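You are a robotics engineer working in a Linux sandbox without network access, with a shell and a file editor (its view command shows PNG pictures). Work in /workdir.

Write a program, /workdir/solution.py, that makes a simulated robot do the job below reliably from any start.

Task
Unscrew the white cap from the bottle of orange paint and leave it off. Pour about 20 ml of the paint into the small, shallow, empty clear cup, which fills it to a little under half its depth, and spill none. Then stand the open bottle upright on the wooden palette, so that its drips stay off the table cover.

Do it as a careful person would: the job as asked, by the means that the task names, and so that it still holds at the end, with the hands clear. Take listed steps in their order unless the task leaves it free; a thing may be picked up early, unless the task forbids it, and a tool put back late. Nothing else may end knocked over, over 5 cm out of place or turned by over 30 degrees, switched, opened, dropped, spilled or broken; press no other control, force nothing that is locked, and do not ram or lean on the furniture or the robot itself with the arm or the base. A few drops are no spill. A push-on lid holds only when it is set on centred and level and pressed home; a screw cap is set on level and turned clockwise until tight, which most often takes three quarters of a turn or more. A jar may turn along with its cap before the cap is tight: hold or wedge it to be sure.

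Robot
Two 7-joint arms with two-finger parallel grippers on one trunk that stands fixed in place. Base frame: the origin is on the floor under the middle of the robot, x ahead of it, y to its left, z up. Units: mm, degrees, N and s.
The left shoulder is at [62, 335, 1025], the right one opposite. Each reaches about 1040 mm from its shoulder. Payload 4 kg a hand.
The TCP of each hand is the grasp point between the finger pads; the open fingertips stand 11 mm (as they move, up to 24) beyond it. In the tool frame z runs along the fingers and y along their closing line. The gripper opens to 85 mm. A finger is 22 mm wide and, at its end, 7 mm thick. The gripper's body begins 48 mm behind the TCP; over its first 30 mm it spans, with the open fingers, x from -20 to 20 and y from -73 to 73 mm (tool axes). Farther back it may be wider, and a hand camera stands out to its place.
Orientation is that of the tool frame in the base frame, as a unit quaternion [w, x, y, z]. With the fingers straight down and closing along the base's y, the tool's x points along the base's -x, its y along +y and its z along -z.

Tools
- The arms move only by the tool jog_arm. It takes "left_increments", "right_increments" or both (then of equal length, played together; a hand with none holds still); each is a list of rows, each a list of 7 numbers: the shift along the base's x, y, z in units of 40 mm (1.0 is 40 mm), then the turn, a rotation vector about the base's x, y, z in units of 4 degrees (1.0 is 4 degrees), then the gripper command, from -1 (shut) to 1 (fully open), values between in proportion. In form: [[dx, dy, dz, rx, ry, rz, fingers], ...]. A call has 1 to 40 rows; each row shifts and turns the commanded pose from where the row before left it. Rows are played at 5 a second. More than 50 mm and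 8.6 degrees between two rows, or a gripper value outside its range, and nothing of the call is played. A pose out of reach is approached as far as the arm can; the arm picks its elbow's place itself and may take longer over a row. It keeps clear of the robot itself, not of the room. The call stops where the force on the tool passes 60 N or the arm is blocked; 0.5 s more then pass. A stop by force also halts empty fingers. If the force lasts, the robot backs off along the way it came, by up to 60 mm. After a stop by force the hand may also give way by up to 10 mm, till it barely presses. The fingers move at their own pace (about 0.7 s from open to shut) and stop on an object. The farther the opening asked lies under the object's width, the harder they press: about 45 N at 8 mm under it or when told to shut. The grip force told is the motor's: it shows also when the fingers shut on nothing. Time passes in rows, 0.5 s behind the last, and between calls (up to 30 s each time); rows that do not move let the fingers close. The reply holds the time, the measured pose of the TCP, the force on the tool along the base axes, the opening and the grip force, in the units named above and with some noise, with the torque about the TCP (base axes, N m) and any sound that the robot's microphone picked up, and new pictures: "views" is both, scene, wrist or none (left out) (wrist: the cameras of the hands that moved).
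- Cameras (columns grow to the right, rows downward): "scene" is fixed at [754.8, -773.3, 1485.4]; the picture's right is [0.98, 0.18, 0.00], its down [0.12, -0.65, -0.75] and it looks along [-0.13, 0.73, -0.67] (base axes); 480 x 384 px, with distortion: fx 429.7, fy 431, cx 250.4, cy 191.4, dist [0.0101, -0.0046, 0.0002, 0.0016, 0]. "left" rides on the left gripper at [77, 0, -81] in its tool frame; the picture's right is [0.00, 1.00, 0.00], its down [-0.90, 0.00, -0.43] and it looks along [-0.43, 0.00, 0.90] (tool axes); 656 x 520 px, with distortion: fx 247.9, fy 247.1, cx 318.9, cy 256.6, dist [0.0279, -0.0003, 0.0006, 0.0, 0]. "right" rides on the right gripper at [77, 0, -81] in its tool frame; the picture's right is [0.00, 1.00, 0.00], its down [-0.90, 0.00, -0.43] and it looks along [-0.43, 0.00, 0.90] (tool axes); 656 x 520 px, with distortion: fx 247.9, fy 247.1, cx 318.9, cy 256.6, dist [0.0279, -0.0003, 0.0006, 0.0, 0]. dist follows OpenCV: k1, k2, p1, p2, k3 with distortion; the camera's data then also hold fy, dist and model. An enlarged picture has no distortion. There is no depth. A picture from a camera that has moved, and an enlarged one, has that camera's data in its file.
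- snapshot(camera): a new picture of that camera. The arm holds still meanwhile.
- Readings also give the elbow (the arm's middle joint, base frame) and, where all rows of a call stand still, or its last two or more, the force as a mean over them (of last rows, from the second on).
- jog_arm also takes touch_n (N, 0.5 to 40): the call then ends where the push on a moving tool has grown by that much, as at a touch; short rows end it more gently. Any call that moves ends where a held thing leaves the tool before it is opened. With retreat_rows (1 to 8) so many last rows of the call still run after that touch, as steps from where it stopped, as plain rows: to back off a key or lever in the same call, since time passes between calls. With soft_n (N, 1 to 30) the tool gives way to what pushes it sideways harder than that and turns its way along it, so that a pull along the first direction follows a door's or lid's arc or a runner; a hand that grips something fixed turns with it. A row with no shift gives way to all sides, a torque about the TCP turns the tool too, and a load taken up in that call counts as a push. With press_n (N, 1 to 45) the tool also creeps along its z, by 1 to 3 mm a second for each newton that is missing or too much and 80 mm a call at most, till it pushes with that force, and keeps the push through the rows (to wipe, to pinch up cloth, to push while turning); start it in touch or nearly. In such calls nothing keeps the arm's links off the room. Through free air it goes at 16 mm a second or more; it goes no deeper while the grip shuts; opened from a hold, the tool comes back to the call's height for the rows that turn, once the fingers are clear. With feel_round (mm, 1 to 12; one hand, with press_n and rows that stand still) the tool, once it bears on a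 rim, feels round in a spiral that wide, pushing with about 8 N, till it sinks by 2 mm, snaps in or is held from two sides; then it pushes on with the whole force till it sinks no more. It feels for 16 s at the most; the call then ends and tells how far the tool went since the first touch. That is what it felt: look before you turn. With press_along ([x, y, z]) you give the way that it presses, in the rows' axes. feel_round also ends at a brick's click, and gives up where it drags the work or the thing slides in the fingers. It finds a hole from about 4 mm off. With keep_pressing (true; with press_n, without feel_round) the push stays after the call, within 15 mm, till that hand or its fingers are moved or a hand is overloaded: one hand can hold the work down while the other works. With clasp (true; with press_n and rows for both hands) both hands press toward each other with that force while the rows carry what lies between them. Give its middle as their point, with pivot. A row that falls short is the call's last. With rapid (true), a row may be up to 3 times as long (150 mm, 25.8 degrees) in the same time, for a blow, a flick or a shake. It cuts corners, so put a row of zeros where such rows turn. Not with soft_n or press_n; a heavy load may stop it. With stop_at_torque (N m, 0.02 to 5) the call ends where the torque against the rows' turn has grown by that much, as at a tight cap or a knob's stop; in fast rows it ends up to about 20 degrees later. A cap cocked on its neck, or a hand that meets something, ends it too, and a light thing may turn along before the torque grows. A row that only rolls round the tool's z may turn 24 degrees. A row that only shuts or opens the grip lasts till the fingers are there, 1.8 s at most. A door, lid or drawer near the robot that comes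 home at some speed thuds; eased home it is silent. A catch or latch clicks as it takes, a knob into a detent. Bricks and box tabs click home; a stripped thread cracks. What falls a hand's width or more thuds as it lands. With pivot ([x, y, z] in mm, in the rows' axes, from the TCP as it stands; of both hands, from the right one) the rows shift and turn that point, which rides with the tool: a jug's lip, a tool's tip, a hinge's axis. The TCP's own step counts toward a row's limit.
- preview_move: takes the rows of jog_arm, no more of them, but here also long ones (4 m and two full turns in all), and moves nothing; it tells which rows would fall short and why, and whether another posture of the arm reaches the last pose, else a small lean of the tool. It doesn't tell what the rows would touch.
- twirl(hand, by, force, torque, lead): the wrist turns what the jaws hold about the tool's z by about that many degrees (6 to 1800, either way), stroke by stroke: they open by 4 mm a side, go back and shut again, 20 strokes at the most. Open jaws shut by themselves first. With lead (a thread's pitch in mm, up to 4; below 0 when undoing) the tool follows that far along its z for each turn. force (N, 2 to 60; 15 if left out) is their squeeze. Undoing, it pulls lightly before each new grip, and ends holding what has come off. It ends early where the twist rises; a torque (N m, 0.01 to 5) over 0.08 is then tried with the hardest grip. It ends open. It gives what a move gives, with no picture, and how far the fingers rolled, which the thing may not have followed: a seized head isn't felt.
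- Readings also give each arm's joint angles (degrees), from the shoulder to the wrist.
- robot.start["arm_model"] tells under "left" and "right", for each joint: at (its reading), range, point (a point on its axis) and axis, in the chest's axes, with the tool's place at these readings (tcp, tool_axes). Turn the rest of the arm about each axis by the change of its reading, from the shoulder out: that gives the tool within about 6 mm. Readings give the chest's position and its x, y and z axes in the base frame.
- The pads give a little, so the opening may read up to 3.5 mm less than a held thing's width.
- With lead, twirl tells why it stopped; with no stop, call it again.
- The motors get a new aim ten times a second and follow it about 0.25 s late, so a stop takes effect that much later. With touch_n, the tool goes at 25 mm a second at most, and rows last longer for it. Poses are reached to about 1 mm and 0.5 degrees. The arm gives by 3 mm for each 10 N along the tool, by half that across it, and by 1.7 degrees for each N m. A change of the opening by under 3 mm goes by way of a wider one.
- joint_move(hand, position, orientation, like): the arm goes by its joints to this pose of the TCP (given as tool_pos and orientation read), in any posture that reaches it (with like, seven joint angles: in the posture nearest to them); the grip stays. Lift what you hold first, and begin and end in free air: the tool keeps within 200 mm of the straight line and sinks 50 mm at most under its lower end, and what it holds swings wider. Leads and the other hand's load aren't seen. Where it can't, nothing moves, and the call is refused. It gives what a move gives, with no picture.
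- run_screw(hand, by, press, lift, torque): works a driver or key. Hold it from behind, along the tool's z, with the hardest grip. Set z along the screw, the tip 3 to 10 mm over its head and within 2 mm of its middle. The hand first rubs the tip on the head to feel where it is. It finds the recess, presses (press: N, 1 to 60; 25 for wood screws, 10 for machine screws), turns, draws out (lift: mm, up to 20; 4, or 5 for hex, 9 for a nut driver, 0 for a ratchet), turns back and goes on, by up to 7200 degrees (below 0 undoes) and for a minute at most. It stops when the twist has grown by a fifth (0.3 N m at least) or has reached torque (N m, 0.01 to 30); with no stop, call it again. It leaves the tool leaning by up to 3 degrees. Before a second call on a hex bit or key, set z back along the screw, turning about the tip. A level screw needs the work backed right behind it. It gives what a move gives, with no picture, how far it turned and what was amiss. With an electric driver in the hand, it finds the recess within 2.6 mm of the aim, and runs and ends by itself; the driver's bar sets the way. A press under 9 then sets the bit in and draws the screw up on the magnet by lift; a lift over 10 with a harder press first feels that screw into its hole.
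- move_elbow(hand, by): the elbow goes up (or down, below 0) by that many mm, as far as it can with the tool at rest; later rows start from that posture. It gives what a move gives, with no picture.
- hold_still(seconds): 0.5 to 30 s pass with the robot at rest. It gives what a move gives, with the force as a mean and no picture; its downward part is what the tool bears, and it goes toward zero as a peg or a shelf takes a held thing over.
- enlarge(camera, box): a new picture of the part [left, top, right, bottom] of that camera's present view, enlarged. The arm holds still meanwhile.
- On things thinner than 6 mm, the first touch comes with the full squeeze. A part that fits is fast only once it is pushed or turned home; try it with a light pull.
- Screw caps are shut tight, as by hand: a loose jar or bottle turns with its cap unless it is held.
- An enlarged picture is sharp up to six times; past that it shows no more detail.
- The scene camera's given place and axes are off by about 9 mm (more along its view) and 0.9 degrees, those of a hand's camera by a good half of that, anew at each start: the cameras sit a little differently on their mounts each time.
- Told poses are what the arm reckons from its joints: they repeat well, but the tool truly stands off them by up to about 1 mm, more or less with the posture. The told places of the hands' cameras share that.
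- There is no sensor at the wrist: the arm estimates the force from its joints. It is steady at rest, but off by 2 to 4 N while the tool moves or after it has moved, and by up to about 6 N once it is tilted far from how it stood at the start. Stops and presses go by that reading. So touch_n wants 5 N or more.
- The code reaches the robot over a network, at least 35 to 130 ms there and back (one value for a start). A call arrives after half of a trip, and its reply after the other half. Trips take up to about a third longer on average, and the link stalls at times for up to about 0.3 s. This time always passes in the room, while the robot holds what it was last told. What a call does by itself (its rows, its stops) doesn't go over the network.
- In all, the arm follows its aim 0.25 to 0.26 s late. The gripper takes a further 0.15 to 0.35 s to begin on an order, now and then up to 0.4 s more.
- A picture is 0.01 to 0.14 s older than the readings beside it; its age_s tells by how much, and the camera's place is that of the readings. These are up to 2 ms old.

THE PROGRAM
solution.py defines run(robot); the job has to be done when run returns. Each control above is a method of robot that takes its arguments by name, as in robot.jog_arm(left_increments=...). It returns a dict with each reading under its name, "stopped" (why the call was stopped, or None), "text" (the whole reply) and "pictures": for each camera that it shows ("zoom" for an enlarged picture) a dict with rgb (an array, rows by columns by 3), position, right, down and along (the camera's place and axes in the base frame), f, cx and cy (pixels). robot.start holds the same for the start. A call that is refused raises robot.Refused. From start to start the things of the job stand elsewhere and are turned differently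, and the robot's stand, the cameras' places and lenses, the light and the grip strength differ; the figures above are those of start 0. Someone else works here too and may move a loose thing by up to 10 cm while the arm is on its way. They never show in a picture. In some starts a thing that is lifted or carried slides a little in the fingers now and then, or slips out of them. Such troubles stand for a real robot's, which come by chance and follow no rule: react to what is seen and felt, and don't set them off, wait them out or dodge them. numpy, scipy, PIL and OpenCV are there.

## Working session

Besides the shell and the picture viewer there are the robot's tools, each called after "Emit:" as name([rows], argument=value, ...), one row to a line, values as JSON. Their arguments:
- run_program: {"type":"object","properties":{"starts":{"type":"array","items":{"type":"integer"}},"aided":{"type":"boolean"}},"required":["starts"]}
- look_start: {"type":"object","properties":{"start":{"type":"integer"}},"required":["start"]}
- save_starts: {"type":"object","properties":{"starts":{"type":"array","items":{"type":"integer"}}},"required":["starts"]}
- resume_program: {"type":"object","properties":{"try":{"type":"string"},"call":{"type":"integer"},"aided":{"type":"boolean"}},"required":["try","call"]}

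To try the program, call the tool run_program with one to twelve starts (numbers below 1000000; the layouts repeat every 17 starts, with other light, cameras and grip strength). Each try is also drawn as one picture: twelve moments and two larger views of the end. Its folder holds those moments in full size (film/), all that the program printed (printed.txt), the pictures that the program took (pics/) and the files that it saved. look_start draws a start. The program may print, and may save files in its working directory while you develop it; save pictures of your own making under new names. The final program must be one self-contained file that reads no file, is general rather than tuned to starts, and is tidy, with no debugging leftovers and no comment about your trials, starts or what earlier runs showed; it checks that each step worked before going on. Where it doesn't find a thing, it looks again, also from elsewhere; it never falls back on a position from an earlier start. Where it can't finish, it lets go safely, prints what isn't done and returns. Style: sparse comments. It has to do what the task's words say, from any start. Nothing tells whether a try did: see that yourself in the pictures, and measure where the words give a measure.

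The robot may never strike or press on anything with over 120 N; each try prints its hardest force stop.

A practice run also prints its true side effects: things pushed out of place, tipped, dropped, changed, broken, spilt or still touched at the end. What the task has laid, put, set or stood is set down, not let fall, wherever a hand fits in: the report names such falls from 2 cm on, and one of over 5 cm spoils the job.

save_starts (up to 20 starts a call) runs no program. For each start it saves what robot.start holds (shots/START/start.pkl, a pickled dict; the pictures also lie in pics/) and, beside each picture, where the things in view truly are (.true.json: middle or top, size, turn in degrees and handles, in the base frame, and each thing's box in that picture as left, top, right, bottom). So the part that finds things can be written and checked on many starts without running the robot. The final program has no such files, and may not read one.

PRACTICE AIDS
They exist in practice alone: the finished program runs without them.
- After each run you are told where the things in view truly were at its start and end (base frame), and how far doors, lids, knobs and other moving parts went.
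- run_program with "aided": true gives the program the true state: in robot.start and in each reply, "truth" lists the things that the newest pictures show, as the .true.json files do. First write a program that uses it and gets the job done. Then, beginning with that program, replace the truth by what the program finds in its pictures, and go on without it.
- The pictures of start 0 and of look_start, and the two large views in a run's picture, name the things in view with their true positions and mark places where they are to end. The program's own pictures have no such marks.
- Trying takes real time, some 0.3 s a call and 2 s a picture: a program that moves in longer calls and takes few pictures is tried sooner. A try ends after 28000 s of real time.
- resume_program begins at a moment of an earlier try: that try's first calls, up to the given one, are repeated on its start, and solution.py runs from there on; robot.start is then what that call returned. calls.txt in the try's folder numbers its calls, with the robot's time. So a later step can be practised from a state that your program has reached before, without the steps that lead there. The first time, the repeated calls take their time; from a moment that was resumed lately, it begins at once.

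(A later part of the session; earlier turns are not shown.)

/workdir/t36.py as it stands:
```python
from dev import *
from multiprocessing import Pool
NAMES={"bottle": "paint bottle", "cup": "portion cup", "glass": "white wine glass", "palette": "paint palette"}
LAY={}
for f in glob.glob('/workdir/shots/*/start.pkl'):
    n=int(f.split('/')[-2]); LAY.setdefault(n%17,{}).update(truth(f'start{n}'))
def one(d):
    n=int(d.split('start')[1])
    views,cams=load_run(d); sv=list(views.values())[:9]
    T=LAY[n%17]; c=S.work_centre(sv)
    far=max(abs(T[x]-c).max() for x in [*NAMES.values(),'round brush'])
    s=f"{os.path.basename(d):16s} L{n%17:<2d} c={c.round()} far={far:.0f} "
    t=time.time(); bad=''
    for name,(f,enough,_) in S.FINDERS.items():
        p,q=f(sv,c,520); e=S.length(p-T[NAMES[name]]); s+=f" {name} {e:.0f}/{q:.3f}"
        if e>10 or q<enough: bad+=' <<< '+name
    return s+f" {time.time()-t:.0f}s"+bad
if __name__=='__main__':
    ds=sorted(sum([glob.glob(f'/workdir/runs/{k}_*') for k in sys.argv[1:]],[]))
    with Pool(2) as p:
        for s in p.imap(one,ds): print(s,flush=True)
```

```bash
cd /workdir && cat src/e_find.py
```

```text
# ---------------------------------------------------------------- finding things

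def outline(*corners):
    """Points (radius, height, slope of the normal) along a turned profile, from its foot upward."""
    corners = np.array(corners, float)
    sides = np.diff(corners, axis=0)
    slopes = np.degrees(np.arctan2(-sides[:, 0], sides[:, 1]))
    points = []
    for i, (corner, side, slope) in enumerate(zip(corners, sides, slopes)):
        if i:
            points += [(*corner, s) for s in np.arange(min(slopes[i - 1], slope), max(slopes[i - 1], slope), 4.0)]
        if abs(slope) < 90:
            points += [(*corner + side * t, slope) for t in np.arange(2, length(side), 4) / length(side)]
    return np.array(points)


BODY = outline((0, 0), (26.5, 0), (BOTTLE_RADIUS, 3), (BOTTLE_RADIUS, 105), (30.2, 108), (22.5, 120.5))
NECK = outline((NECK_RADIUS, 127), (NECK_RADIUS, BOTTLE_HEIGHT), (0, BOTTLE_HEIGHT))


def edge_contrast(view, shape, foot, axis, gap):
    """How much more orange it is just inside than just outside the silhouette of a turned shape."""
    radius, height, slope = shape.T
    out, up = np.cos(np.radians(slope)), np.sin(np.radians(slope))
    eye = view.pos - foot
    rise = (eye * axis).sum(-1, keepdims=True)
    toward = eye - rise * axis
    cos = (radius - up * (rise - height) / np.maximum(out, 1e-3)) / length(toward)[..., None]
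    sin = np.sqrt(np.maximum(1 - cos ** 2, 0))
    toward, axis = unit(toward)[..., None, :], axis[..., None, :]
    total = 0.0
    for side in (-1, 1):
        radial = cos[..., None] * toward + side * sin[..., None] * np.cross(axis, toward)
        points = foot[..., None, :] + radius[:, None] * radial + height[:, None] * axis
        step = gap * (out[:, None] * radial + up[:, None] * axis)
        contrast = view.sample(view.orange, points - step, np.nan) - view.sample(view.orange, points + step, np.nan)
        total = total + np.nansum(contrast * (sin > 0), -1)
    return total / np.maximum(2 * (sin > 0).sum(-1), 1)


def best_views(scores, share=0.5):
    """Mean over the views that show a thing best; in the others it may be hidden."""
    ranked = np.sort(np.array(scores, float), axis=0)[::-1]
    return ranked[:int(np.ceil(share * len(ranked)))].mean(0)


def find_bottle(views, centre, span):
    """Where the bottle is at the height of the grip; it may lean a little, as on the palette's edge."""
    def score(fits, gap):
        lean = fits[..., 2:]
        axis = unit(np.radians(lean) @ np.eye(2, 3) + UP)
        foot = above(fits, GRIP_HEIGHT + length(lean) / 2) - GRIP_HEIGHT * axis
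        contrasts = [edge_contrast(v, BODY, foot, axis, gap) for v in views]
        return 0.6 * best_views(contrasts) + 0.4 * best_views(contrasts, 0.7) - length(lean) / 60

    def settle(lean):
        fits = np.hstack([places, np.tile(lean, (len(places), 1))])
        fit, _ = climb(partial(score, gap=4), fits[np.argmax(score(fits, 6))], [3, 3, 2, 2])
        return climb(partial(score, gap=2.5), fit, [1, 1, 1, 1])

    places = lattice(centre, span, 5)
    glow = best_views([np.maximum(*(v.sample(v.orange, above(places, h)) for h in (5, 85))) for v in views])
    places = places[np.argsort(-glow)[:int(6 * span)]]
    fit, quality = max(map(settle, [(0, 0), (5, 0), (-5, 0), (0, 5), (0, -5)]), key=lambda found: found[1])
    return fit[:2], quality


def rim_contrast(view, places, radius, height, sign, gap, enough=0.15):
    """How evenly a thin level ring stands out, brighter (sign 1) or darker (-1) than both its sides."""
    centres = above(places, height)[..., None, :]
    inner, rim, outer = (sign * view.sample(view.tints[2], centres + r * circle(24), np.nan)
                         for r in (radius - gap, radius, radius + gap))
    return np.nan_to_num(np.clip(np.minimum(rim - inner, rim - outer), -0.03, enough)).mean(-1)


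def find_rim(views, places, radius, height, sign):
    def score(p, gap):
        return best_views([rim_contrast(v, p, radius, height, sign, gap) for v in views])

    return climb(lambda p: score(p, 5), places[np.argmax(score(places, 6))], [2, 2])


def find_cup(views, centre, span):
    """The clear cup: a bright rim with no shadow at its foot, as filled and lidded cups have."""
    places = lattice(centre, span, 3.5)
    foot = above(places, 0)[:, None]
    clear = [np.median(v.sample(v.tints[2], foot + 48 * circle(5), -9), -1)
             - v.sample(v.tints[2], foot + 23 * circle(6), -99).min(-1) < 0.25 for v in views]
    return find_rim(views, np.vstack([places[best_views(clear) > 0.7], places[:1]]), CUP_RIM, CUP_HEIGHT, 1)


def find_glass(views, centre, span):
    """A dark rim high above the table; the more pictures agree on it, the fainter it may be."""
    place, contrast = find_rim(views, lattice(centre, span, 4), 34, 150, -1)
    return place, contrast * np.ceil(len(views) / 2) ** 0.4


def cap_pose(fits, on_edge):
    """Middle and axis of the loose cap; a fit is its place and, if it stands on its edge, its bearing."""
    if on_edge:
        return above(fits, CAP_WIDTH / 2), heading(fits[..., 2])
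    return above(fits, CAP_DEPTH / 2), np.broadcast_to(UP, fits.shape)


def cap_contrast(view, middle, axis, gap):
    """How much whiter and warmer it is just inside than just outside the cap's silhouette."""
    ray = unit(middle - view.pos)
    across = unit(np.cross(ray, view.rot[:, 0]))
    out = circle(24)[:, :2] @ np.stack([across, np.cross(ray, across)], -2)
    along, axis = out @ axis[..., None], axis[..., None, :]
    corners = (CAP_DEPTH * np.sign(along) * axis + CAP_WIDTH * unit(out - along * axis + 1e-6)) / 2
    sides = np.roll(corners, -1, -2) - corners
    normals = np.cross(sides, ray[..., None, :])
    points = middle[..., None, :] + corners + np.multiply.outer([0.2, 0.5, 0.8], sides)
    inner, outer = (view.sample(view.ivory, points + g * unit(normals + 1e-6), np.nan) for g in (-gap, gap))
    contrast = np.nan_to_num(np.clip(np.minimum(inner - outer, inner + 0.1), -0.1, 0.35)).mean(0)
    return np.average(contrast, -1, length(normals))


def find_cap(view, places):
    """The loose cap at one of the places, the way its top faces, and the quality; its open side is a dim hollow."""
    def search(on_edge):
        def score(fits, gap):
            return cap_contrast(view, *cap_pose(fits, on_edge), gap)

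        fits = stations_at(places[:, None], np.arange(0.0, 180.0, 20.0) if on_edge else [0.0]).reshape(-1, 3)
        fit, quality = climb(partial(score, gap=2.5), fits[np.argmax(score(fits, 4))], [3, 3, 10])
        return *cap_pose(fit, on_edge), quality

    glow = np.sort(view.sample(view.ivory, above(places, CAP_DEPTH)[:, None] + 20 * circle(12)))[:, 6:].mean(-1)
    places = places[np.argsort(-glow)[:1200]]
    middle, axis, quality = max(map(search, (False, True)), key=lambda found: found[2])
    near = axis * np.sign(axis @ (view.pos - middle))
    face = circle(16) @ tool_frame(bearing(near), -90 * near[2]).T
    hollow, rim = (view.sample(view.tints[2], middle + CAP_DEPTH / 2 * near + r * face).mean() for r in (12, 22))
    log("cap face", hollow, rim)
    return middle[:2], -near if hollow < rim - 0.12 else near, quality


def find_palette(views, centre, span):
    """A board with the table cover all round it; its quality is how well its area agrees."""
    def seen(kind, points):
        return best_views([v.sample(getattr(v, kind), points) for v in views], 0.3)

    def board_at(place):
        cells = lattice(place, 200, 5)
        board = seen("palette", above(cells, PALETTE_THICKNESS)).reshape(81, 81) > 0.6
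        board = ndimage.binary_fill_holes(ndimage.binary_closing(board, iterations=3))
        parts, _ = ndimage.label(ndimage.binary_opening(board, iterations=5))
        if not parts[25:56, 25:56].any():
            return place, 0.0
        board = parts == largest(parts[25:56, 25:56])
        border = above(cells[abs(ndimage.distance_transform_edt(~board).ravel() - 3) < 1.5], 0)
        framed = (seen("cover", border) * (seen("palette", border) < 0.2)).sum() / max(len(border), 1)
        agreement = 1 - abs(board.sum() * 25 / PALETTE_AREA - 1)
        return cells[board.ravel()].mean(0), agreement * ramp(framed, 0.3, 0.55)

    places, boards = lattice(centre, span, 15), []
    middles = above(places, PALETTE_THICKNESS)[:, None]
    likely = seen("palette", middles + 88 * circle(16)).mean(-1) * seen("cover", middles + 170 * circle(16)).mean(-1)
    for _ in range(1 + span // 160):
        best = places[np.argmax(likely)]
        boards.append(board_at(best))
        likely[length(places - best) < 150] = -1
    return max(boards, key=lambda found: found[1])


# Each finder with the quality that it must reach and the height at which it must see the thing.
FINDERS = {"bottle": (find_bottle, 0.25, 90), "cup": (find_cup, 0.05, CUP_HEIGHT),
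           "glass": (find_glass, 0.06, 150), "palette": (find_palette, 0.65, PALETTE_THICKNESS)}


def held_bottle(pos, rot, seat):
    """Foot and axis of the bottle in a hand; seat is how far it sits ahead, aside, low and leaning."""
    ahead, aside, slide, lean = np.moveaxis(np.asarray(seat, float), -1, 0)
    level = rot @ tool_frame(0.0, GRIP_PITCH).T
    axis = slant(np.zeros_like(lean), 90 - lean) @ level.T
    grip = pos + np.stack([GRIP_AHEAD + ahead, aside, 0 * aside], -1) @ level.T
    return grip - axis * (GRIP_HEIGHT + slide)[..., None], axis


def find_seat(view, pos, rot, capped, expected):
    shape = BODY if capped else np.vstack([BODY, NECK])

    def score(seats, gap):
        return edge_contrast(view, shape, *held_bottle(pos, rot, seats), gap) - (seats[..., 3] / 35) ** 2

    seats = np.array(list(itertools.product(range(-12, 10, 3), (0,), range(-6, 46, 3), range(-15, 16, 5))), float)
    guesses = [expected, *seats[np.argsort(-score(seats, 2.5))[:3]]]
    rough = [climb(lambda s: score(s, 2), guess, [2, 1, 2, 3])[0] for guess in guesses]
    fits = [climb(lambda s: score(s, 1), seat, [1, 0.5, 1, 1.5]) for seat in [expected, *rough]]
    return max(fits, key=lambda found: found[1])


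def rim_quality(view, place):
    inner, rim, outer = (view.sample(view.tints[2], above(place, CUP_HEIGHT) + (CUP_RIM + r) * circle(120))
                         for r in (-2.5, 0, 2.5))
    return (np.clip(rim - inner, -0.1, 0.3) + np.clip(rim - outer, -0.1, 0.3)).mean() / 2


def centre_rim(view, place):
    """The cup's place to a fraction of a millimetre, from an enlarged picture."""
    score = partial(rim_quality, view)
    return climb(score, max(lattice(place, 12, 1.5), key=score), [0.7, 0.7])


def paint_in_cup(view, place):
    """Millilitres, from where the paint's surface meets the far wall of the cup."""
    far = heading(bearing(above(place, 0) - view.pos) + np.linspace(-75, 75, 60))
    depth = np.arange(0, 25, 0.1)
    radius = CUP_FLOOR_RADIUS + CUP_FLARE * depth
    edge = above(place, CUP_FLOOR + depth)[:, None] + radius[:, None, None] * far
    contrast = (view.sample(view.orange, edge - 0.8 * far) - view.sample(view.orange, edge + 0.8 * far)).mean(-1)
    if contrast.max() < 0.25:
        floor = above(place, CUP_FLOOR) + np.array([4, 9, 13, 17])[:, None, None] * far
        return 3 * view.sample(view.orange, floor).mean()
    weight = np.maximum(contrast - 0.7 * contrast.max(), 0)
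    volume = np.pi * depth * (CUP_FLOOR_RADIUS ** 2 + CUP_FLOOR_RADIUS * radius + radius ** 2) / 3000
    return weight @ volume / weight.sum()
```

```bash
cd /workdir && cat src/f_table.py
```

```text
# ---------------------------------------------------------------- free room

def table_top(views, cells):
    """The cells of a lattice that lie within the largest patch of bare cover."""
    seen = np.array([v.sample(np.where(v.camera.blind, np.nan, v.cover), above(cells, 0), np.nan) for v in views])
    top = ((seen > 0).sum(0) >= np.maximum(2, 0.7 * np.isfinite(seen).sum(0))).reshape(int(np.sqrt(len(cells))), -1)
    parts, count = ndimage.label(ndimage.binary_opening(top, iterations=3))
    if not count:
        raise Trouble("the table is not to be seen")
    corners = cv2.convexHull(np.argwhere(parts == largest(parts))[:, ::-1].astype(np.int32))
    return cv2.fillConvexPoly(np.zeros(top.shape, np.uint8), corners, 1) > 0


def work_centre(views):
    """The middle of that part of the table which the arms can reach."""
    cells = lattice((0, 0), 1100, 8)
    return cells[table_top(views, cells).ravel() & (length(cells) < 1000)].mean(0)


class Table:
    """The table top and how high things stand on it, carved from where the pictures show bare cover."""

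    CELL, SPAN, LAYER, LAYERS = 5, 620, 10, 16
    LOOSE = {"bottle": (32, 141), "cup": (32, 30), "glass": (36, 152), "cap": (25, 18)}

    def __init__(self, views, centre, places):
        self.places = places
        self.cells = lattice(centre, self.SPAN, self.CELL)
        top = table_top(views, self.cells)
        self.shape = top.shape
        bare = [ndimage.distance_transform_edt(v.cover).astype(np.float32) for v in views]
        self.inset = self.CELL * (ndimage.distance_transform_edt(top) - ndimage.distance_transform_edt(~top))
        self.heights, solid = np.zeros(self.shape), top
        for height in self.LAYER * np.arange(1, self.LAYERS + 1):
            filled = self.inset > 35
            points = above(self.cells[filled.ravel()], height)
            free = sum(v.sample(b, points) * length(points - v.pos) / v.focal[0] > 2.5 for v, b in zip(views, bare))
            filled[filled] = free < (2 if height <= 50 else 1)
            solid = filled & ndimage.binary_dilation(solid)
            if height == 60:
                # The canvas on the easel has free room under it.
                solid |= ndimage.binary_opening(filled, iterations=7)
            self.heights[solid] = height
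        parts, count = ndimage.label(solid)
        if count:
            self.heights[parts == largest(parts)] = np.inf
        self.forget(centre, 0)

    def forget(self, place, reach):
        """Takes a thing that is tracked by itself out of the carved heights."""
        parts, _ = ndimage.label(self.heights > 0)
        away = length(self.cells - place[:2]).reshape(self.shape)
        own = np.isin(parts, parts[away < 0.7 * reach]) & (away < reach)
        self.heights[own | ~np.isin(parts, parts[away > reach + 35])] = 0
        self.distances = np.array([self.CELL * ndimage.distance_transform_edt(self.heights <= self.LAYER * k)
                                   for k in range(self.LAYERS + 1)], np.float32)

    def cell(self, points):
        index = np.clip(np.rint((points[..., :2] - self.cells[0]) / self.CELL).astype(int), 0, self.shape[0] - 1)
        return index[..., 1], index[..., 0]

    def inside(self, points):
        return self.inset[self.cell(points)]

    def bare(self):
        """The cells on which nothing is known to stand."""
        free = self.gap(with_radius(above(self.cells, 10)[:, None], 10), ("cap",)) > 0
        return self.cells[free & (self.inset.ravel() > 15)]

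    def gap(self, balls, ignore=()):
        """The least distance from balls to anything that reaches up to their undersides."""
        under = balls[..., 2] - balls[..., 3] - TABLE
        layer = np.clip((under - 15) // self.LAYER, 0, self.LAYERS).astype(int)
        gaps = self.distances[(layer, *self.cell(balls))] - self.CELL / 2
        for name, (radius, height) in self.LOOSE.items():
            if name in self.places and name not in ignore:
                near = length(balls[..., :2] - self.places[name]) - radius
                gaps = np.where(under < height + 7, np.minimum(gaps, near), gaps)
        return (gaps - balls[..., 3]).min(-1)


# ---------------------------------------------------------------- planning
# A station is (x, y, az): where the upright bottle is, and which way the right hand points at it.

BEARINGS = np.arange(-70.0, 111.0, 10.0)
STATION_SCALE = np.array([1, 1, 2.5])
POUR_TILTS = (0, 20, 40, 60, 80, 100)
QUARTER_TURN = (33.0, 55.0, 78.0, 100.0, 123.0)
CLOSE, WIDE = (410, 460, 520), (520, 600, 700)


def stations_at(places, bearings=BEARINGS):
    stations = np.empty(np.broadcast_shapes(np.shape(places)[:-1], np.shape(bearings)) + (3,))
    stations[..., :2], stations[..., 2] = np.asarray(places)[..., :2], bearings
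    return stations


def grip_pose(stations, lift=0.0, back=0.0):
    az = stations[..., 2]
    return above(stations, GRIP_HEIGHT + lift) - (GRIP_AHEAD + back) * heading(az), tool_frame(az, GRIP_PITCH)


def cap_grip(place, top, rot):
    """Where the hand is whose fingertips take in the loose cap, clear of the table whichever way they lean."""
    return above(place, CAP_WIDTH / 2 - 8.5 * abs(top[2])) + 7 * top * [1, 1, 0] - 15 * rot[..., 2]


def pour_stations(cup):
    return np.vstack([stations_at(above(cup, 0) + STAND_OFF * heading(BEARINGS + side)) for side in (-90, 90)])


def cup_side(cup, station):
    """1 where the cup is on the hand's left, -1 where it is on its right."""
    return np.sign(wrap(bearing(cup - station[:2]) - station[2]))


def pour_pose(cup, station, tilt, seat=(0, 0, 0, 0)):
    """The hand that has rolled the bottle toward the cup by tilt, with the lip over it from 50 degrees on."""
    az, side = station[2], cup_side(cup, station)
    rot = turn(-side * tilt * heading(az)) @ tool_frame(az, GRIP_PITCH)
    foot, axis = held_bottle(np.zeros(3), rot, seat)
    lip = foot + BOTTLE_HEIGHT * axis + NECK_RADIUS * slant(az + 90 * side, -tilt)
    upright = grip_pose(station, CARRY_HEIGHT + seat[2] * np.cos(np.radians(tilt)))[0]
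    over = above(cup, 0) + 2 * heading(az + 90 * side) - lip
    over[2] = upright[2] - 6 * ramp(tilt, 60, 75)
    return upright + (over - upright) * ramp(tilt, 0, 50), rot


def tilt_step(tilt, volume, rate):
    """Degrees to tip next: back from a gush, none while it runs, and little once the first drop has come."""
    if rate > 1:
        return -2 if rate > 4 else 0
    if tilt < 70:
        return 4
    return 0.4 if volume > 0.02 else 1


def sees_pour(view_from, cup, station):
    return abs(wrap(view_from - station[2] - 70 * cup_side(cup, station))) < 68


def bottle_balls(pos, rot):
    foot, axis = held_bottle(pos, rot, np.zeros(4))
    return balls_along(foot + 20 * axis, foot + 105 * axis, 4, 34)


def legs(route, longest):
    for a, b in zip(route, route[1:]):
        count = int(np.ceil(length((b - a) * STATION_SCALE) / longest))
        yield from np.linspace(a, b, count + 1)[1:]


def toll(margin):
    return (30 / (np.maximum(margin, 0) + 2)) ** 2


class Planner:
    """Chooses where the hands work and how the bottle gets there; margins are mm of room or reach."""

    STEP, SPAN = 12, 552

    def __init__(self, table, left, right):
        self.table, self.left, self.right = table, left, right
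        places = lattice(table.cells.mean(0), self.SPAN, self.STEP)
        self.spots = places[table.inside(places) > 35]
        stations = stations_at(self.spots[:, None]).reshape(-1, 3)
        self.nodes = stations[right.slack(*grip_pose(stations)) > -6]
        index = np.rint((self.nodes - self.nodes[0]) / [self.STEP, self.STEP, 10])
        self.links = spatial.cKDTree(index).query_pairs(1.8, output_type="ndarray").T
        self.tree = spatial.cKDTree(self.nodes * STATION_SCALE)

    def hand_margin(self, pos, rot, opening, ignore=("bottle",)):
        """The wrist stays near the table, which keeps it off the chairs."""
        return least(self.table.gap(hand_balls(pos, rot, opening), ignore), self.right.slack(pos, rot),
                     self.table.inside(pos - self.right.hand * rot[..., 2]) + 260)

    def carry_margin(self, stations):
        bottle = with_radius(above(stations, CARRY_HEIGHT + 32)[..., None, :], 32)
        return least(self.hand_margin(*grip_pose(stations, 5), 62), self.table.gap(bottle, ("bottle",)),
                     self.table.inside(stations) - 40)

    def grasp_margin(self, stations):
        poses = [grip_pose(stations, lift, back) for lift, back in ((0, 0), (0, 35), (0, 70), (150, 70))]
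        return least(*(self.hand_margin(*pose, 85) for pose in poses))

    def pour_margin(self, cup, station):
        poses, ignore = [pour_pose(cup, station, tilt) for tilt in POUR_TILTS], ("bottle", "cup")
        return min(min(self.hand_margin(*pose, 62, ignore), self.table.gap(bottle_balls(*pose), ignore))
                   for pose in poses)

    def route(self, start, goals, penalties):
        """The cheapest way from a station to one of several goals, as a list of stations."""
        margin = self.carry_margin(self.nodes)
        a, b = self.links[:, (margin[self.links] > -6).all(0)]
        cost = length((self.nodes[a] - self.nodes[b]) * STATION_SCALE) * (1 + (toll(margin[a]) + toll(margin[b])) / 2)
        graph = sparse.csr_matrix((cost, (a, b)), shape=(len(margin),) * 2)
        first = self.tree.query(start * STATION_SCALE)[1]
        costs, before = csgraph.dijkstra(graph, False, first, return_predecessors=True)
        offsets, ends = self.tree.query(goals * STATION_SCALE)
        totals = np.where(offsets < 25, costs[ends] + penalties, np.inf)
        if not np.isfinite(totals.min()):
            raise Trouble("there is no clear way for the bottle")
        best = np.argmin(totals)
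        path, node = [goals[best]], ends[best]
        while node >= 0:
            path.append(self.nodes[node])
            node = before[node]
        return self.straighten([start] + path[::-1])

    def straighten(self, path):
        def cost(a, b):
            span = length((b - a) * STATION_SCALE)
            return span * (1 + toll(self.carry_margin(np.linspace(a, b, int(span / 6) + 2))).mean())

        run = np.cumsum([0] + [cost(a, b) for a, b in zip(path, path[1:])])
        kept = [0]
        while kept[-1] < len(path) - 1:
            i = kept[-1]
            kept.append(next(j for j in range(len(path) - 1, i, -1) if cost(path[i], path[j]) <= run[j] - run[i] + 1))
        return np.array([path[i] for i in kept])

    @staticmethod
    def penalty(margin):
        return np.where(margin > 2, 150 * toll(margin), np.inf)

    def grasp(self):
        goals = stations_at(self.table.places["bottle"])
        roomiest = self.nodes[np.argmax(self.carry_margin(self.nodes))]
        return self.route(roomiest, goals, self.penalty(self.grasp_margin(goals)))[-1]

    def to_uncap(self, start):
        """To a station that the left hand reaches from above, if possible one that leaves room for the cap."""
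        goals = np.vstack([start, self.nodes])
        cap, down = above(goals, CAP_GRIP_HEIGHT), tool_frame(0.0, 90.0)
        swept = with_radius(cap[:, None] + np.outer([25, 90, 180], UP), [50, 75, 100])
        margin = least(self.carry_margin(goals), self.table.gap(swept, ("bottle",)) - 10,
                       self.left.slack(cap, down), self.left.slack(above(goals, FLY_HEIGHT), down) + 10,
                       length(goals[:, :2] - self.table.places["palette"]) - 170)
        penalties, options = self.penalty(margin), []
        for _ in range(8):
            route = self.route(start, goals, penalties)
            options.append((self.cap_spots(route[-1])[1].max(), route))
            if options[-1][0] > 12:
                break
            penalties[length((goals - route[-1]) * STATION_SCALE) < 30] += 1e5
        return max(options, key=lambda option: option[0])[1]

    def to_pour(self, start):
        cup = self.table.places["cup"]
        goals, (_, _, sides, watch) = pour_stations(cup), self.lookouts(cup, CLOSE)
        margin = [min(self.pour_margin(cup, g), watch[sees_pour(sides, cup, g)].max(initial=-1)) for g in goals]
        hidden = np.array([cup_side(cup, g) < 0 for g in goals])
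        return self.route(start, goals, self.penalty(np.array(margin)) + 1500 * hidden)

    def to_palette(self, start):
        palette = self.table.places["palette"]
        goals = stations_at(lattice(palette, 20, 20)[:, None]).reshape(-1, 3)
        return self.route(start, goals, self.penalty(self.grasp_margin(goals)) + 10 * length(goals[:, :2] - palette))

    def swept_by(self, route, pouring=False):
        """Balls that the right arm and the bottle pass through along a route."""
        poses = [grip_pose(station) for station in (route[0], *legs(route, 40))]
        if pouring:
            poses += [pour_pose(self.table.places["cup"], route[-1], tilt) for tilt in POUR_TILTS]
        return np.vstack([part for pose in poses for part in (self.right.balls(*pose), bottle_balls(*pose))])

    def cap_spots(self, start, tried=()):
        """Spots for the cap, each with a bearing of the left hand, and their margins beside the bottle's station."""
        natural = bearing(above(self.spots, 0) - self.left.shoulder)
        spots = stations_at(np.repeat(self.spots[:, None], 4, 1), natural[:, None] + [0, -45, 45, 90]).reshape(-1, 3)
        pos, rot = above(spots, CAP_GRIP_HEIGHT - CAP_FOOT), tool_frame(spots[:, 2], 90.0)
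        hand, cap = hand_balls(pos, rot, 70), with_radius(above(spots, 25)[:, None], 25)
        return spots, least(self.table.gap(hand, ("bottle",)), self.table.gap(cap, ("bottle",)), self.aside(spots),
                            self.left.slack(pos, rot), self.left.slack(above(spots, FLY_HEIGHT), rot),
                            gap_between(hand, self.swept_by([start])) - 20,
                            *(length(spots[:, :2] - place) - 100 for place in tried))

    def aside(self, spots):
        """How far spots lie from the table's edge, the palette and the cup."""
        return least(self.table.inside(spots) - 42, length(spots[:, :2] - self.table.places["palette"]) - 180,
                     length(spots[:, :2] - self.table.places["cup"]) - 100)

    def cap_rest(self, start, tried):
        """A bare spot for the cap, near by but out of the way of what is still to come."""
        to_come = self.swept_by([start])
        with contextlib.suppress(Trouble):
            route = self.to_pour(start)
            to_come = np.vstack([self.swept_by(route, True), self.swept_by(self.to_palette(route[-1]))])
        spots, margin = self.cap_spots(start, tried)
        askew = abs(wrap(spots[:, 2] - bearing(above(spots, 0) - self.left.shoulder)))
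        costs = (self.penalty(margin) + 60 * toll(gap_between(with_radius(above(spots, 25)[:, None], 25), to_come))
                 + 0.6 * (length(spots[:, :2] - self.left.pos[:2]) + askew))
        if not np.isfinite(costs.min()):
            raise Trouble("there is no bare spot for the cap")
        return spots[np.argmin(costs)]

    def cap_margin(self, arm, spots, pitches):
        rot = tool_frame(spots[:, 2:], np.array(pitches))
        pos = cap_grip(spots[:, None], UP, rot) + np.multiply.outer([[[0]], [[CAP_HOVER]]], UP)
        balls = arm.balls(pos, rot, 70)
        return least(self.table.gap(balls, ("cap",)), arm.slack(pos, rot),
                     gap_between(balls, self.right.body()) - 20 if arm is self.left else np.inf).min((0, 2))

    def cap_move(self, top):
        """Which arm takes a tipped cap, turned how at the start and at the end, and where it sets the cap down:
        a quarter turn nearer upright if there is room for that, else as it lies at a spot that has the room."""
        place, around, arms = self.table.places["cap"], np.arange(0.0, 360.0, 20.0), (self.left, self.right)
        grips = stations_at(place, around if top[2] else [bearing(-top)])
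        for pitches in (QUARTER_TURN, [90.0]):
            margin = np.array([self.cap_margin(arm, grips, pitches) for arm in arms])
            if margin.max() > 5:
                break
        which, best = np.unravel_index(np.argmax(margin), margin.shape)
        goal, costs = grips[best], 0
        if pitches is not QUARTER_TURN:
            spots = stations_at(self.spots[::5, None], around).reshape(-1, 3)
            room = least(self.cap_margin(arms[which], spots, QUARTER_TURN) - 5, self.aside(spots))
            costs = self.penalty(room) + length(spots[:, :2] - place)
            goal = spots[np.argmin(costs)]
        if margin.max() < 2 or np.isinf(costs).all():
            raise Trouble("there is no room to right the cap")
        return arms[which], tool_frame(grips[best, 2], pitches[0]), tool_frame(goal[2], pitches[-1]), goal[:2]

    def lookouts(self, place, distances, right=None):
        """Poses from which the left camera sees a place, with the side that they see it from and their margins."""
        target = above(place, 15)
        sides = bearing(self.left.shoulder - target) + np.arange(-100, 101, 10)
        side, distance, rise, droop = np.array(list(itertools.product(sides, distances, (40, 47, 54), (-20, -8, 4)))).T
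        rot = tool_frame(side + 180, rise + droop)
        camera = target + distance[:, None] * slant(side, rise)
        pos = camera - rot @ CAMERA_MOUNT
        arm, sight = self.left.balls(pos, rot), balls_along(target + 80 * slant(side, rise), camera, 8, 20)
        margin = least(self.left.slack(pos, rot), self.table.gap(arm) - 40, self.table.gap(sight, ("bottle",)) + 10,
                       (arm[:, :-2, 2] - arm[:, :-2, 3]).min(-1) - TABLE - 185, 780 - length(pos[:, :2]))
        if right is not None:
            margin = least(margin, gap_between(arm, right) - 30)
        liking = 60 - (distance - distances[0]) / 12 - abs(droop + 8) / 3 - abs(side - sides.mean()) / 8
        return pos, rot, side, least(margin, liking)

    def flight(self, arm, pos, rot):
        """A way through free air, straight or bowed upward or sideways, and its margin."""
        other = self.left if arm is self.right else self.right
        share = np.linspace(0, 1, 9)[1:, None]
        rots = turn(share * turn_between(arm.rot, rot)) @ arm.rot
        home = unit((pos + arm.pos) * [-1, -1, 0])
        bows = np.array([up * UP + back * home for up in (0, 70, 140) for back in (0, 100, -100, 200)])
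        paths = arm.pos + share * (pos - arm.pos) + bows[:, None] * np.sin(np.pi * share)
        balls = arm.balls(paths, rots)
        margin = least(self.table.gap(balls), gap_between(balls, other.body()), arm.slack(paths, rots) + 20, 40)
        margin = margin[:, :-1].min(1)
        best = np.argmax(margin - length(bows) / 20)
        return list(zip(paths[best], rots)), margin[best]

    def staging(self, goal, rot):
        """A roomy pose in free air in which the right arm can take up its posture for a goal."""
        pos = above(lattice(self.right.pos, 300, 30), STAGING_HEIGHT)
        balls = self.right.balls(pos, rot)
        room = least(self.table.gap(balls), gap_between(balls, self.left.body()),
                     3 * self.right.slack(pos, rot), 220)
        return pos[np.argmax(room - length(pos - goal) / 5)], rot
```

```bash
cd /workdir && cat src/y_log.py && ls runs | tail -20 && ls runs/032_start4005 && grep -n -A6 -E 'watch' runs/032_start4005/log.txt | cut -c1-330 | tail -50
```

```text
RIG = []
_init, _call = Rig.__init__, Rig.call
def _new_init(self, robot):
    _init(self, robot)
    self.truth, self.count = {}, 0
    RIG[:] = [self]
def _new_call(self, name, **arguments):
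    reply = _call(self, name, **arguments)
    self.count += 1
    for t in (reply.get("truth") or []) if reply.get("pictures") else []:
        self.truth[t["name"]] = t
    if reply.get("stopped"):
        log("STOP", name, reply["stopped"])
    return reply
Rig.__init__, Rig.call = _new_init, _new_call


def log(*things):
    def show(t):
        if isinstance(t, Arm):
            return (f"[{t.side[0]} t={t.rig.last['time']:.0f} p={t.pos.round(0)} j={t.reading('joint angles').round(0)} F={t.reading('force').round(0)} "
                    f"op={t.reading('opening')} ez={t.reading('elbow')[2]:.0f}]")
        return f"{t:.2f}" if isinstance(t, (float, np.floating)) else str(np.round(t, 1).tolist()) if isinstance(t, np.ndarray) else str(t)[:300]
    np.set_printoptions(suppress=True, linewidth=200)
    names = {"bottle": "paint bottle", "cup": "portion cup", "glass": "white wine glass", "palette": "paint palette"}
    key = "bottle" if things[0].strip() in ("seat", "closed", "set down") else "cup" if things[0] == "rim" else things[1] if things[0].strip() in ("relook", "found") else None
    t = RIG[0].truth.get(names.get(key))
    tail = f" TRUE {t['centre']} {t['tilt']}" if t else ""
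    open("log.txt", "a").write(f"{RIG[0].count} " + " ".join(map(show, things)) + tail + "\n")
027_start4046
027_start4050
027_start4057
028_start109
028_start2001
028_start3002
028_start4002
028_start4006
028_start4040
029_start2001
030_start2001
031_start2001
032_start4003
032_start4004
032_start4005
032_start4007
032_start4009
032_start4010
032_start4012
032_start4013
calls.txt
film
film.png
log.txt
pics
printed.txt
solution.py
10:16 watch 48.33 40.00
11-17 fly [l t=58 p=[ 496. -178. 1044.] j=[ 26.  30. -12.  90. -56.  34.  86.] F=[-1.  0.  0.] op=85.1 ez=1391]
12-18 fly [r t=61 p=[ 497. -560.  983.] j=[-65.  51.  -1. 101. 106. -92. -27.] F=[ 1.  2. -1.] op=85.1 ez=1291]
13-20   relook bottle [556.1, -511.2] 0.56 1.41
14-20   relook cup lr [511.0, -232.6] 0.15 1.31
15-20   relook glass lr [596.0, -242.0] 0.10 0.27
16-23   relook bottle [556.0, -510.9] 0.70 0.29
--
25:31 watch 48.33 40.00
26-32 fly [l t=76 p=[ 504.   20. 1036.] j=[  6.  40. -12.  67. -35.  87. 110.] F=[ 1. -0. -0.] op=85.1 ez=1347]
27-33   relook cup l [510.8, -234.7] 0.14 0.82
28-33   relook palette l [348.8, -651.6] 0.52 54.69
29-33   relook glass l [594.8, -242.2] 0.12 0.99
30-35   seat [-2.6, -0.0, 0.2, -0.1] 0.44 [r t=77 p=[ 553. -514.  850.] j=[-59.  67.  -4.  99.  99. -82. -14.] F=[-0.  2. -5.] op=62.1 ez=1187]
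31-36   relook cup l [510.8, -234.6] 0.14 0.77
--
76:80 watch 50.83 40.00
77-82 fly [l t=163 p=[ 519.   36. 1036.] j=[-13.  32. -35.  88. -30.  56.  90.] F=[ 0.  2. -0.] op=85.1 ez=1385]
78-83   relook cup l [510.7, -233.4] 0.15 0.50
79-83   relook glass l [595.8, -242.1] 0.10 0.25
80-85   seat [-2.7, 0.3, 0.3, -0.1] 0.59 [r t=164 p=[ 363. -215.  850.] j=[-43.  68.  -7. 126. 118. -71.   9.] F=[-2. -0. -5.] op=62.1 ez=1184]
81-86   relook cup l [510.7, -233.4] 0.15 0.50
82-86   relook glass l [595.2, -242.1] 0.10 0.58
--
189:225 watch 40.57 40.00
190-226 SWING [l t=254 p=[ 478. -108. 1088.] j=[  9.  24. -31.  88. -27.  43.  62.] F=[ 0. -2. -0.] op=85.1 ez=1409] [122.4, -372.5, 1229.6]
191-229 go failed [l t=256 p=[ 478. -108. 1088.] j=[  9.  24. -31.  88. -27.  43.  62.] F=[ 1.  0. -0.] op=85.1 ez=1409] [122.4, -372.5, 1229.6] time: 255.9
192-left_tool_pos: [478.0, -108.1, 1088.2]
193-left_orientation: [0.245, 0.704, -0.604, 0.281]
194-left_force: [0.6, 0.3, -0.1]
195-left_torque: [-0.21, -0.1, 0.02]
--
201:229 watch 0.82 40.00
202-230 SWING [l t=257 p=[ 478. -108. 1088.] j=[  9.  24. -31.  88. -27.  43.  62.] F=[1. 0. 0.] op=85.1 ez=1409] [-39.4, -433.1, 1124.9]
203-233 go failed [l t=259 p=[ 478. -108. 1088.] j=[  9.  24. -31.  88. -27.  43.  62.] F=[ 1. -0. -0.] op=85.1 ez=1409] [-39.4, -433.1, 1124.9] time: 259.1
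204-left_tool_pos: [478.0, -108.1, 1088.2]
205-left_orientation: [0.245, 0.704, -0.604, 0.281]
206-left_force: [0.9, -0.5, -0.4]
207-left_torque: [-0.15, -0.04, 0.02]
--
212:233 watch -5.22 40.00
213-234 SWING [l t=260 p=[ 478. -108. 1088.] j=[  9.  24. -31.  88. -27.  43.  62.] F=[ 1. -1. -1.] op=85.1 ez=1409] [323.1, -318.8, 1232.2]
214-235 fly [l t=263 p=[ 323. -319. 1233.] j=[ 58.  20.  -2.  72. -32.  39.  41.] F=[1. 1. 0.] op=85.1 ez=1420]
215-236   relook palette l [367.1, -702.8] 0.97 2.69
216-236   relook glass l [636.9, -321.1] 0.04 89.22
217-238   seat [-1.7, -0.0, 0.2, -0.6] 0.66 [r t=264 p=[ 455. -294.  851.] j=[ 47.  70. -10. 131. -92. -93. -21.] F=[-1.  0. -4.] op=62.1 ez=1174]
218-239   relook palette l [367.4, -702.7] 0.97 3.00
```

View /workdir/start0/pics/000_scene.png

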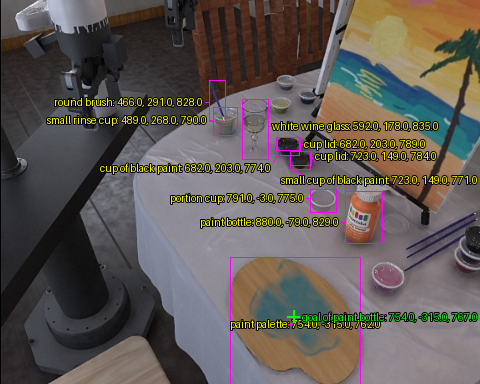

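```bash
cd /workdir && sed -n 186,214p runs/032_start4005/log.txt | cut -c1-400; sed -n 222,238p runs/032_start4005/calls.txt | cut -c1-300; grep -l 'SWING' runs/0[2-3]*/log.txt; grep -h -E 'SWING|go failed' runs/02[3-9]*/log.txt runs/03*/log.txt | cut -c1-200 | head -30
```

```text
224   seat [-1.6, -0.1, 1.3, -0.7] 0.65 [r t=245 p=[ 467. -279.  848.] j=[ 46.  71. -12. 122. -96. -97.  52.] F=[-2. -2. -6.] op=62.1 ez=1160]
225 poured 20.41
225 route [[458.0, -296.7, -40.0], [591.9, -523.0, -50.0], [615.9, -547.0, -30.0], [615.9, -559.0, -20.0], [364.7, -704.0, 30.0]]
225 watch 40.57 40.00
226 SWING [l t=254 p=[ 478. -108. 1088.] j=[  9.  24. -31.  88. -27.  43.  62.] F=[ 0. -2. -0.] op=85.1 ez=1409] [122.4, -372.5, 1229.6]
229 go failed [l t=256 p=[ 478. -108. 1088.] j=[  9.  24. -31.  88. -27.  43.  62.] F=[ 1.  0. -0.] op=85.1 ez=1409] [122.4, -372.5, 1229.6] time: 255.9
left_tool_pos: [478.0, -108.1, 1088.2]
left_orientation: [0.245, 0.704, -0.604, 0.281]
left_force: [0.6, 0.3, -0.1]
left_torque: [-0.21, -0.1, 0.02]
left_opening: 85.1
left_grasp_force: 0.0
left_joint angles: [8.9, 24.4, -31.4, 87.7, -27.2, 42.7, 62.3]
left_elbow: [230.0, 310.0, 1408.9]

229 watch 0.82 40.00
230 SWING [l t=257 p=[ 478. -108. 1088.] j=[  9.  24. -31.  88. -27.  43.  62.] F=[1. 0. 0.] op=85.1 ez=1409] [-39.4, -433.1, 1124.9]
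233 go failed [l t=259 p=[ 478. -108. 1088.] j=[  9.  24. -31.  88. -27.  43.  62.] F=[ 1. -0. -0.] op=85.1 ez=1409] [-39.4, -433.1, 1124.9] time: 259.1
left_tool_pos: [478.0, -108.1, 1088.2]
left_orientation: [0.245, 0.704, -0.604, 0.281]
left_force: [0.9, -0.5, -0.4]
left_torque: [-0.15, -0.04, 0.02]
left_opening: 85.1
left_grasp_force: 0.1
left_joint angles: [9.0, 24.4, -31.4, 87.7, -27.2, 42.7, 62.3]
left_elbow: [230.0, 310.0, 1408.9
233 watch -5.22 40.00
234 SWING [l t=260 p=[ 478. -108. 1088.] j=[  9.  24. -31.  88. -27.  43.  62.] F=[ 1. -1. -1.] op=85.1 ez=1409] [323.1, -318.8, 1232.2]
235 fly [l t=263 p=[ 323. -319. 1233.] j=[ 58.  20.  -2.  72. -32.  39.  41.] F=[1. 1. 0.] op=85.1 ez=1420]
222 245.2 s hold_still
223 245.3 s enlarge
224 245.4 s snapshot
225 250.3 s jog_arm
226 253.5 s jog_arm
227 254.4 s jog_arm
228 255.1 s jog_arm
229 255.9 s jog_arm
230 256.7 s jog_arm
231 257.6 s jog_arm
232 258.4 s jog_arm
233 259.1 s jog_arm
234 259.9 s jog_arm
235 262.9 s joint_move
236 262.9 s snapshot
237 263.9 s jog_arm
238 264.0 s snapshot
runs/028_start2001/log.txt
runs/031_start2001/log.txt
runs/032_start4003/log.txt
runs/032_start4005/log.txt
32 SWING [l t=64 p=[ 220. -152. 1026.] j=[  63.   32.  -53.  106. -101.  -83.   53.] F=[-0. -2. -0.] op=85.2 ez=1385] [154.5, -108.2, 1035.4]
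35 go failed [l t=66 p=[ 219. -152. 1027.] j=[  63.   32.  -53.  106. -102.  -83.   53.] F=[-1. -1. -1.] op=85.2 ez=1385] [154.5, -108.2, 1035.4] time: 66.1
36 SWING [l t=67 p=[ 219. -152. 1027.] j=[  63.   32.  -53.  106. -102.  -83.   53.] F=[-1. -1. -1.] op=85.2 ez=1385] [393.9, 87.4, 1035.4]
148 go failed [l t=191 p=[ 439. -158.  878.] j=[ 36.  56. -40.  59.  33.  75. -18.] F=[-0.  0. -1.] op=0.0 ez=1264] [437.9, -157.3, 791.0] time: 191.1
21 SWING [l t=332 p=[ 167.  -57. 1052.] j=[  57.   19.  -71.  128. -102.  -82.   45.] F=[-2. -0. -2.] op=85.2 ez=1424] [33.7, -176.7, 1116.7]
24 go failed [l t=334 p=[ 167.  -57. 1052.] j=[  57.   19.  -71.  128. -102.  -82.   45.] F=[-0. -0. -2.] op=85.2 ez=1424] [33.7, -176.7, 1116.7] time: 333.8
25 SWING [l t=335 p=[ 167.  -57. 1052.] j=[  57.   19.  -71.  128. -102.  -82.   45.] F=[-1. -1. -2.] op=85.2 ez=1424] [151.3, -205.1, 1232.2]
28 go failed [l t=337 p=[ 167.  -57. 1052.] j=[  57.   19.  -71.  128. -102.  -82.   45.] F=[-1. -0. -2.] op=85.2 ez=1424] [151.3, -205.1, 1232.2] time: 337.0
228 SWING [l t=283 p=[ 542.  120. 1053.] j=[-35.  22. -42. 114. -69.  36. 115.] F=[ 1. -0. -2.] op=85.2 ez=1416] [215.1, 386.6, 1044.5]
248 go failed [r t=316 p=[450.  90. 852.] j=[ 13.  60. -41.  67.   2.  67. -79.] F=[ 1. -1.  0.] op=0.0 ez=1238] [451.4, 89.4, 805.1] time: 315.9
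226 SWING [l t=254 p=[ 478. -108. 1088.] j=[  9.  24. -31.  88. -27.  43.  62.] F=[ 0. -2. -0.] op=85.1 ez=1409] [122.4, -372.5, 1229.6]
229 go failed [l t=256 p=[ 478. -108. 1088.] j=[  9.  24. -31.  88. -27.  43.  62.] F=[ 1.  0. -0.] op=85.1 ez=1409] [122.4, -372.5, 1229.6] time: 255.9
230 SWING [l t=257 p=[ 478. -108. 1088.] j=[  9.  24. -31.  88. -27.  43.  62.] F=[1. 0. 0.] op=85.1 ez=1409] [-39.4, -433.1, 1124.9]
233 go failed [l t=259 p=[ 478. -108. 1088.] j=[  9.  24. -31.  88. -27.  43.  62.] F=[ 1. -0. -0.] op=85.1 ez=1409] [-39.4, -433.1, 1124.9] time: 259.1
234 SWING [l t=260 p=[ 478. -108. 1088.] j=[  9.  24. -31.  88. -27.  43.  62.] F=[ 1. -1. -1.] op=85.1 ez=1409] [323.1, -318.8, 1232.2]
```

```bash
cd /workdir && cat t41.py && cat t45.py && cat dev.py | head -80
```

```text
from dev import *
from multiprocessing import Pool
def setup(d):
    n=int(d.split('start')[1])
    views,cams=load_run(d); sv=list(views.values())[:9]
    st=pickle.load(open(f'/workdir/shots/{n}/start.pkl','rb'))
    rig=types.SimpleNamespace(robot=types.SimpleNamespace(start=st),last=st)
    left,right=S.Arm(rig,'left'),S.Arm(rig,'right')
    c=S.work_centre(sv); places={}
    t=S.Table(sv,c,places)
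    for name,(f,e,_) in S.FINDERS.items():
        p,q=f(sv,c,520)
        if q>e: places[name]=p
    t.forget(places['bottle'],62); t.forget(places['palette'],168)
    return S.Planner(t,left,right)
if __name__=='__main__':
    d='/workdir/runs/'+sys.argv[1]
    P=setup(d); t=P.table
    g=P.grasp(); r=P.to_uncap(g); start=r[-1]; print(g,r)
    t.places['bottle']=start[:2]
    places=S.lattice(start,420,12)
    rot=S.tool_frame(S.bearing(S.above(places,0)-P.left.shoulder),90.0)
    pos=S.above(places,S.CAP_GRIP_HEIGHT-S.CAP_FOOT)
    hand,cap=S.hand_balls(pos,rot,70),S.with_radius(S.above(places,25)[:,None],25)
    M=dict(hand=t.gap(hand),cap=t.gap(cap),inside=t.inside(places)-50,slack=P.left.slack(pos,rot),slackF=P.left.slack(S.above(places,S.FLY_HEIGHT),rot),
      right=S.gap_between(hand,P.swept_by([start]))-20,pal=S.length(places-t.places['palette'])-180,cup=S.length(places-t.places['cup'])-100)
    m=S.least(*M.values()); i=np.argmax(m); print(places[i],m[i],{k:round(float(v[i])) for k,v in M.items()})
    ims=[]
    for k,v in list(M.items())+[('all',m)]:
        im=np.zeros((71,71,3),np.uint8); v=v.reshape(71,71)
        im[...,1]=np.where(v>2,np.clip(100+3*v,0,255),0); im[...,2]=np.where(v<=2,np.clip(100-3*v,0,255),0)
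        im[(t.inside(places)<0).reshape(71,71)]//=3
        im=cv2.resize(im.transpose(1,0,2)[::-1,::-1],(355,355),interpolation=cv2.INTER_NEAREST).copy()
        cv2.putText(im,k,(5,20),0,0.7,(255,255,255),2); cv2.circle(im,(177,177),12,(255,255,255),1); ims.append(im)
    grid(ims,3)
from t36 import *
def one(d):
    n=int(d.split('start')[1])
    views,cams=load_run(d); sv=list(views.values())[:9]
    st=pickle.load(open(f'/workdir/shots/{n}/start.pkl','rb')); last=dict(st)
    rig=types.SimpleNamespace(robot=types.SimpleNamespace(start=st),last=last)
    left,right=S.Arm(rig,'left'),S.Arm(rig,'right')
    T=LAY[n%17]; c=S.work_centre(sv); places={}; t=S.Table(sv,c,places)
    s=f"L{n%17:<2d} {n} far={max(abs(T[x]-c).max() for x in NAMES.values()):.0f}"; bad=''
    for name,(f,e,_) in S.FINDERS.items():
        p,q=f(sv,c,520); err=S.length(p-T[NAMES[name]]); s+=f" {err:.0f}/{q:.2f}"
        if q>e: places[name]=p
        else: places[name]=T[NAMES[name]]
        if err>10 or q<e: bad+=' <<< '+name
    t.forget(places['bottle'],62); t.forget(places['palette'],168)
    P=S.Planner(t,left,right)
    try:
        g=P.grasp(); s+=f" grasp {g[2]:.0f}:{P.grasp_margin(g):.0f}"
        u=P.to_uncap(g)[-1]; places['bottle']=u[:2]; last['left_tool_pos']=S.above(u,240)
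        t0=time.time(); pos,rot=P.cap_rest(u,[]); s+=f" cap {pos[:2].round()} d={S.length(pos[:2]-u[:2]):.0f} in={t.inside(pos):.0f} gap={t.gap(S.hand_balls(pos,rot,70)):.0f} {time.time()-t0:.1f}s"
        places['cap']=pos[:2]
        r=P.to_pour(u); s+=f" pour {P.pour_margin(places['cup'],r[-1]):.0f} way {min(P.carry_margin(x) for x in (r[0],*S.legs(r,10))):.0f}"
        r=P.to_palette(r[-1]); s+=f" pal {P.grasp_margin(r[-1]):.0f} way {min(P.carry_margin(x) for x in (r[0],*S.legs(r,10))):.0f}"
    except Exception as ex: bad+=' <<< '+repr(ex)
    return n%17,s+bad
if __name__=='__main__':
    ds=sorted(sum([glob.glob(f'/workdir/runs/{k}_*') for k in sys.argv[1:]],[]))
    with Pool(2) as p: r=p.map(one,ds,1)
    for _,s in sorted(r): print(s)
import pickle,glob,sys,time,types,os,warnings
import numpy as np, cv2
warnings.filterwarnings('ignore')
np.set_printoptions(precision=1,suppress=True,linewidth=200)
def load_mod(parts=None):
    src=''.join(open(f).read() for f in sorted(glob.glob('/workdir/src/[a-y]_*.py')))
    open('/tmp/sol.py','w').write(src)
    m=types.ModuleType('sol'); sys.modules['sol']=m; exec(compile(src,'/tmp/sol.py','exec'),m.__dict__); return m
S=load_mod()
RUNS=sorted(glob.glob('/workdir/runs/01[01]_*/survey.pkl'),key=lambda f:int(f.split('start')[1].split('/')[0])%17)
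def calibrated(f):
    d=pickle.load(open(f,'rb'))
    cams={n:S.Camera(n) for n in ('left','right','scene')}
    off=pickle.load(open(f.replace('survey.pkl','off.pkl'),'rb'))
    for n in cams: cams[n].offset=off[n]
    views=[S.View(p,cams[n]) for n,p in d['pics']][:-1]
    for c in cams.values(): c.balance(views)
    T={t['name']:t for t in d['truth']+d['start'].get('truth',[])}
    n=int(f.split('start')[1].split('/')[0])
    return n,views,cams,T,d
def grid(ims,cols,size=None,out='m.png'):
    ims=[cv2.cvtColor(m,cv2.COLOR_GRAY2BGR) if m.ndim==2 else m for m in ims]
    size=size or ims[0].shape[1::-1]
    ims=[cv2.resize(m,size,interpolation=cv2.INTER_AREA if m.shape[1]>size[0] else cv2.INTER_NEAREST) for m in ims]
    while len(ims)%cols: ims.append(np.zeros_like(ims[0]))
    cv2.imwrite(out,np.vstack([np.hstack(ims[i:i+cols]) for i in range(0,len(ims),cols)]))
import json
def picture(f):
    p=json.load(open(f[:-4]+'.json')); p['rgb']=cv2.imread(f)[...,::-1].copy(); return p
def load_run(d,fresh=False):
    from scipy.spatial.transform import Rotation
    files=sorted(glob.glob(d+'/pics/*.png'))
    cams={n:S.Camera(n) for n in ('scene','left','right')}
    name=lambda f:f.split('_')[-1][:-4]
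    views={os.path.basename(f)[:-4]:S.View(picture(f),cams.get(name(f),cams['left'])) for f in files}
    sv=list(views.values())[:9]
    for c in cams.values(): c.balance(sv)
    if os.path.exists(d+'/off2.pkl') and not fresh:
        for n,o in pickle.load(open(d+'/off2.pkl','rb')).items(): cams[n].offset=o
    else:
        sp=f"/workdir/shots/{int(d.split('start')[1])}/start.pkl"
        if os.path.exists(sp):
            st=pickle.load(open(sp,'rb'))
            for side in ('left','right'):
                rot=Rotation.from_quat(np.roll(st[side+'_orientation'],-1)).as_matrix(); pos=np.array(st[side+'_tool_pos'])
                cams[side].locate([v for v in sv if v.camera.name==side][::-1],pos,rot)
        S.calibrate(sv,list(cams.values())); pickle.dump({n:c.offset for n,c in cams.items()},open(d+'/off2.pkl','wb'))
    for side in ('left','right'):
        light=cv2.GaussianBlur(np.max([v.rgb.mean(-1) for v in sv if v.camera.name==side],0),(0,0),0.8); light/=np.median(light)
        cams[side].blind=light<float(os.environ.get('BL',0.55)); cams[side].light=light
    for v in views.values(): v.settle()
    return views,cams
S.log=lambda *a:os.environ.get("V") and print(*a)
def truth(d):
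    n=int(d.split('start')[1]); T={}
    for f in glob.glob(f'/workdir/shots/{n}/pics/*.true.json'):
        T.update({t['name']:np.array(t['centre'][:2]) for t in json.load(open(f))['things']})
    return T
```

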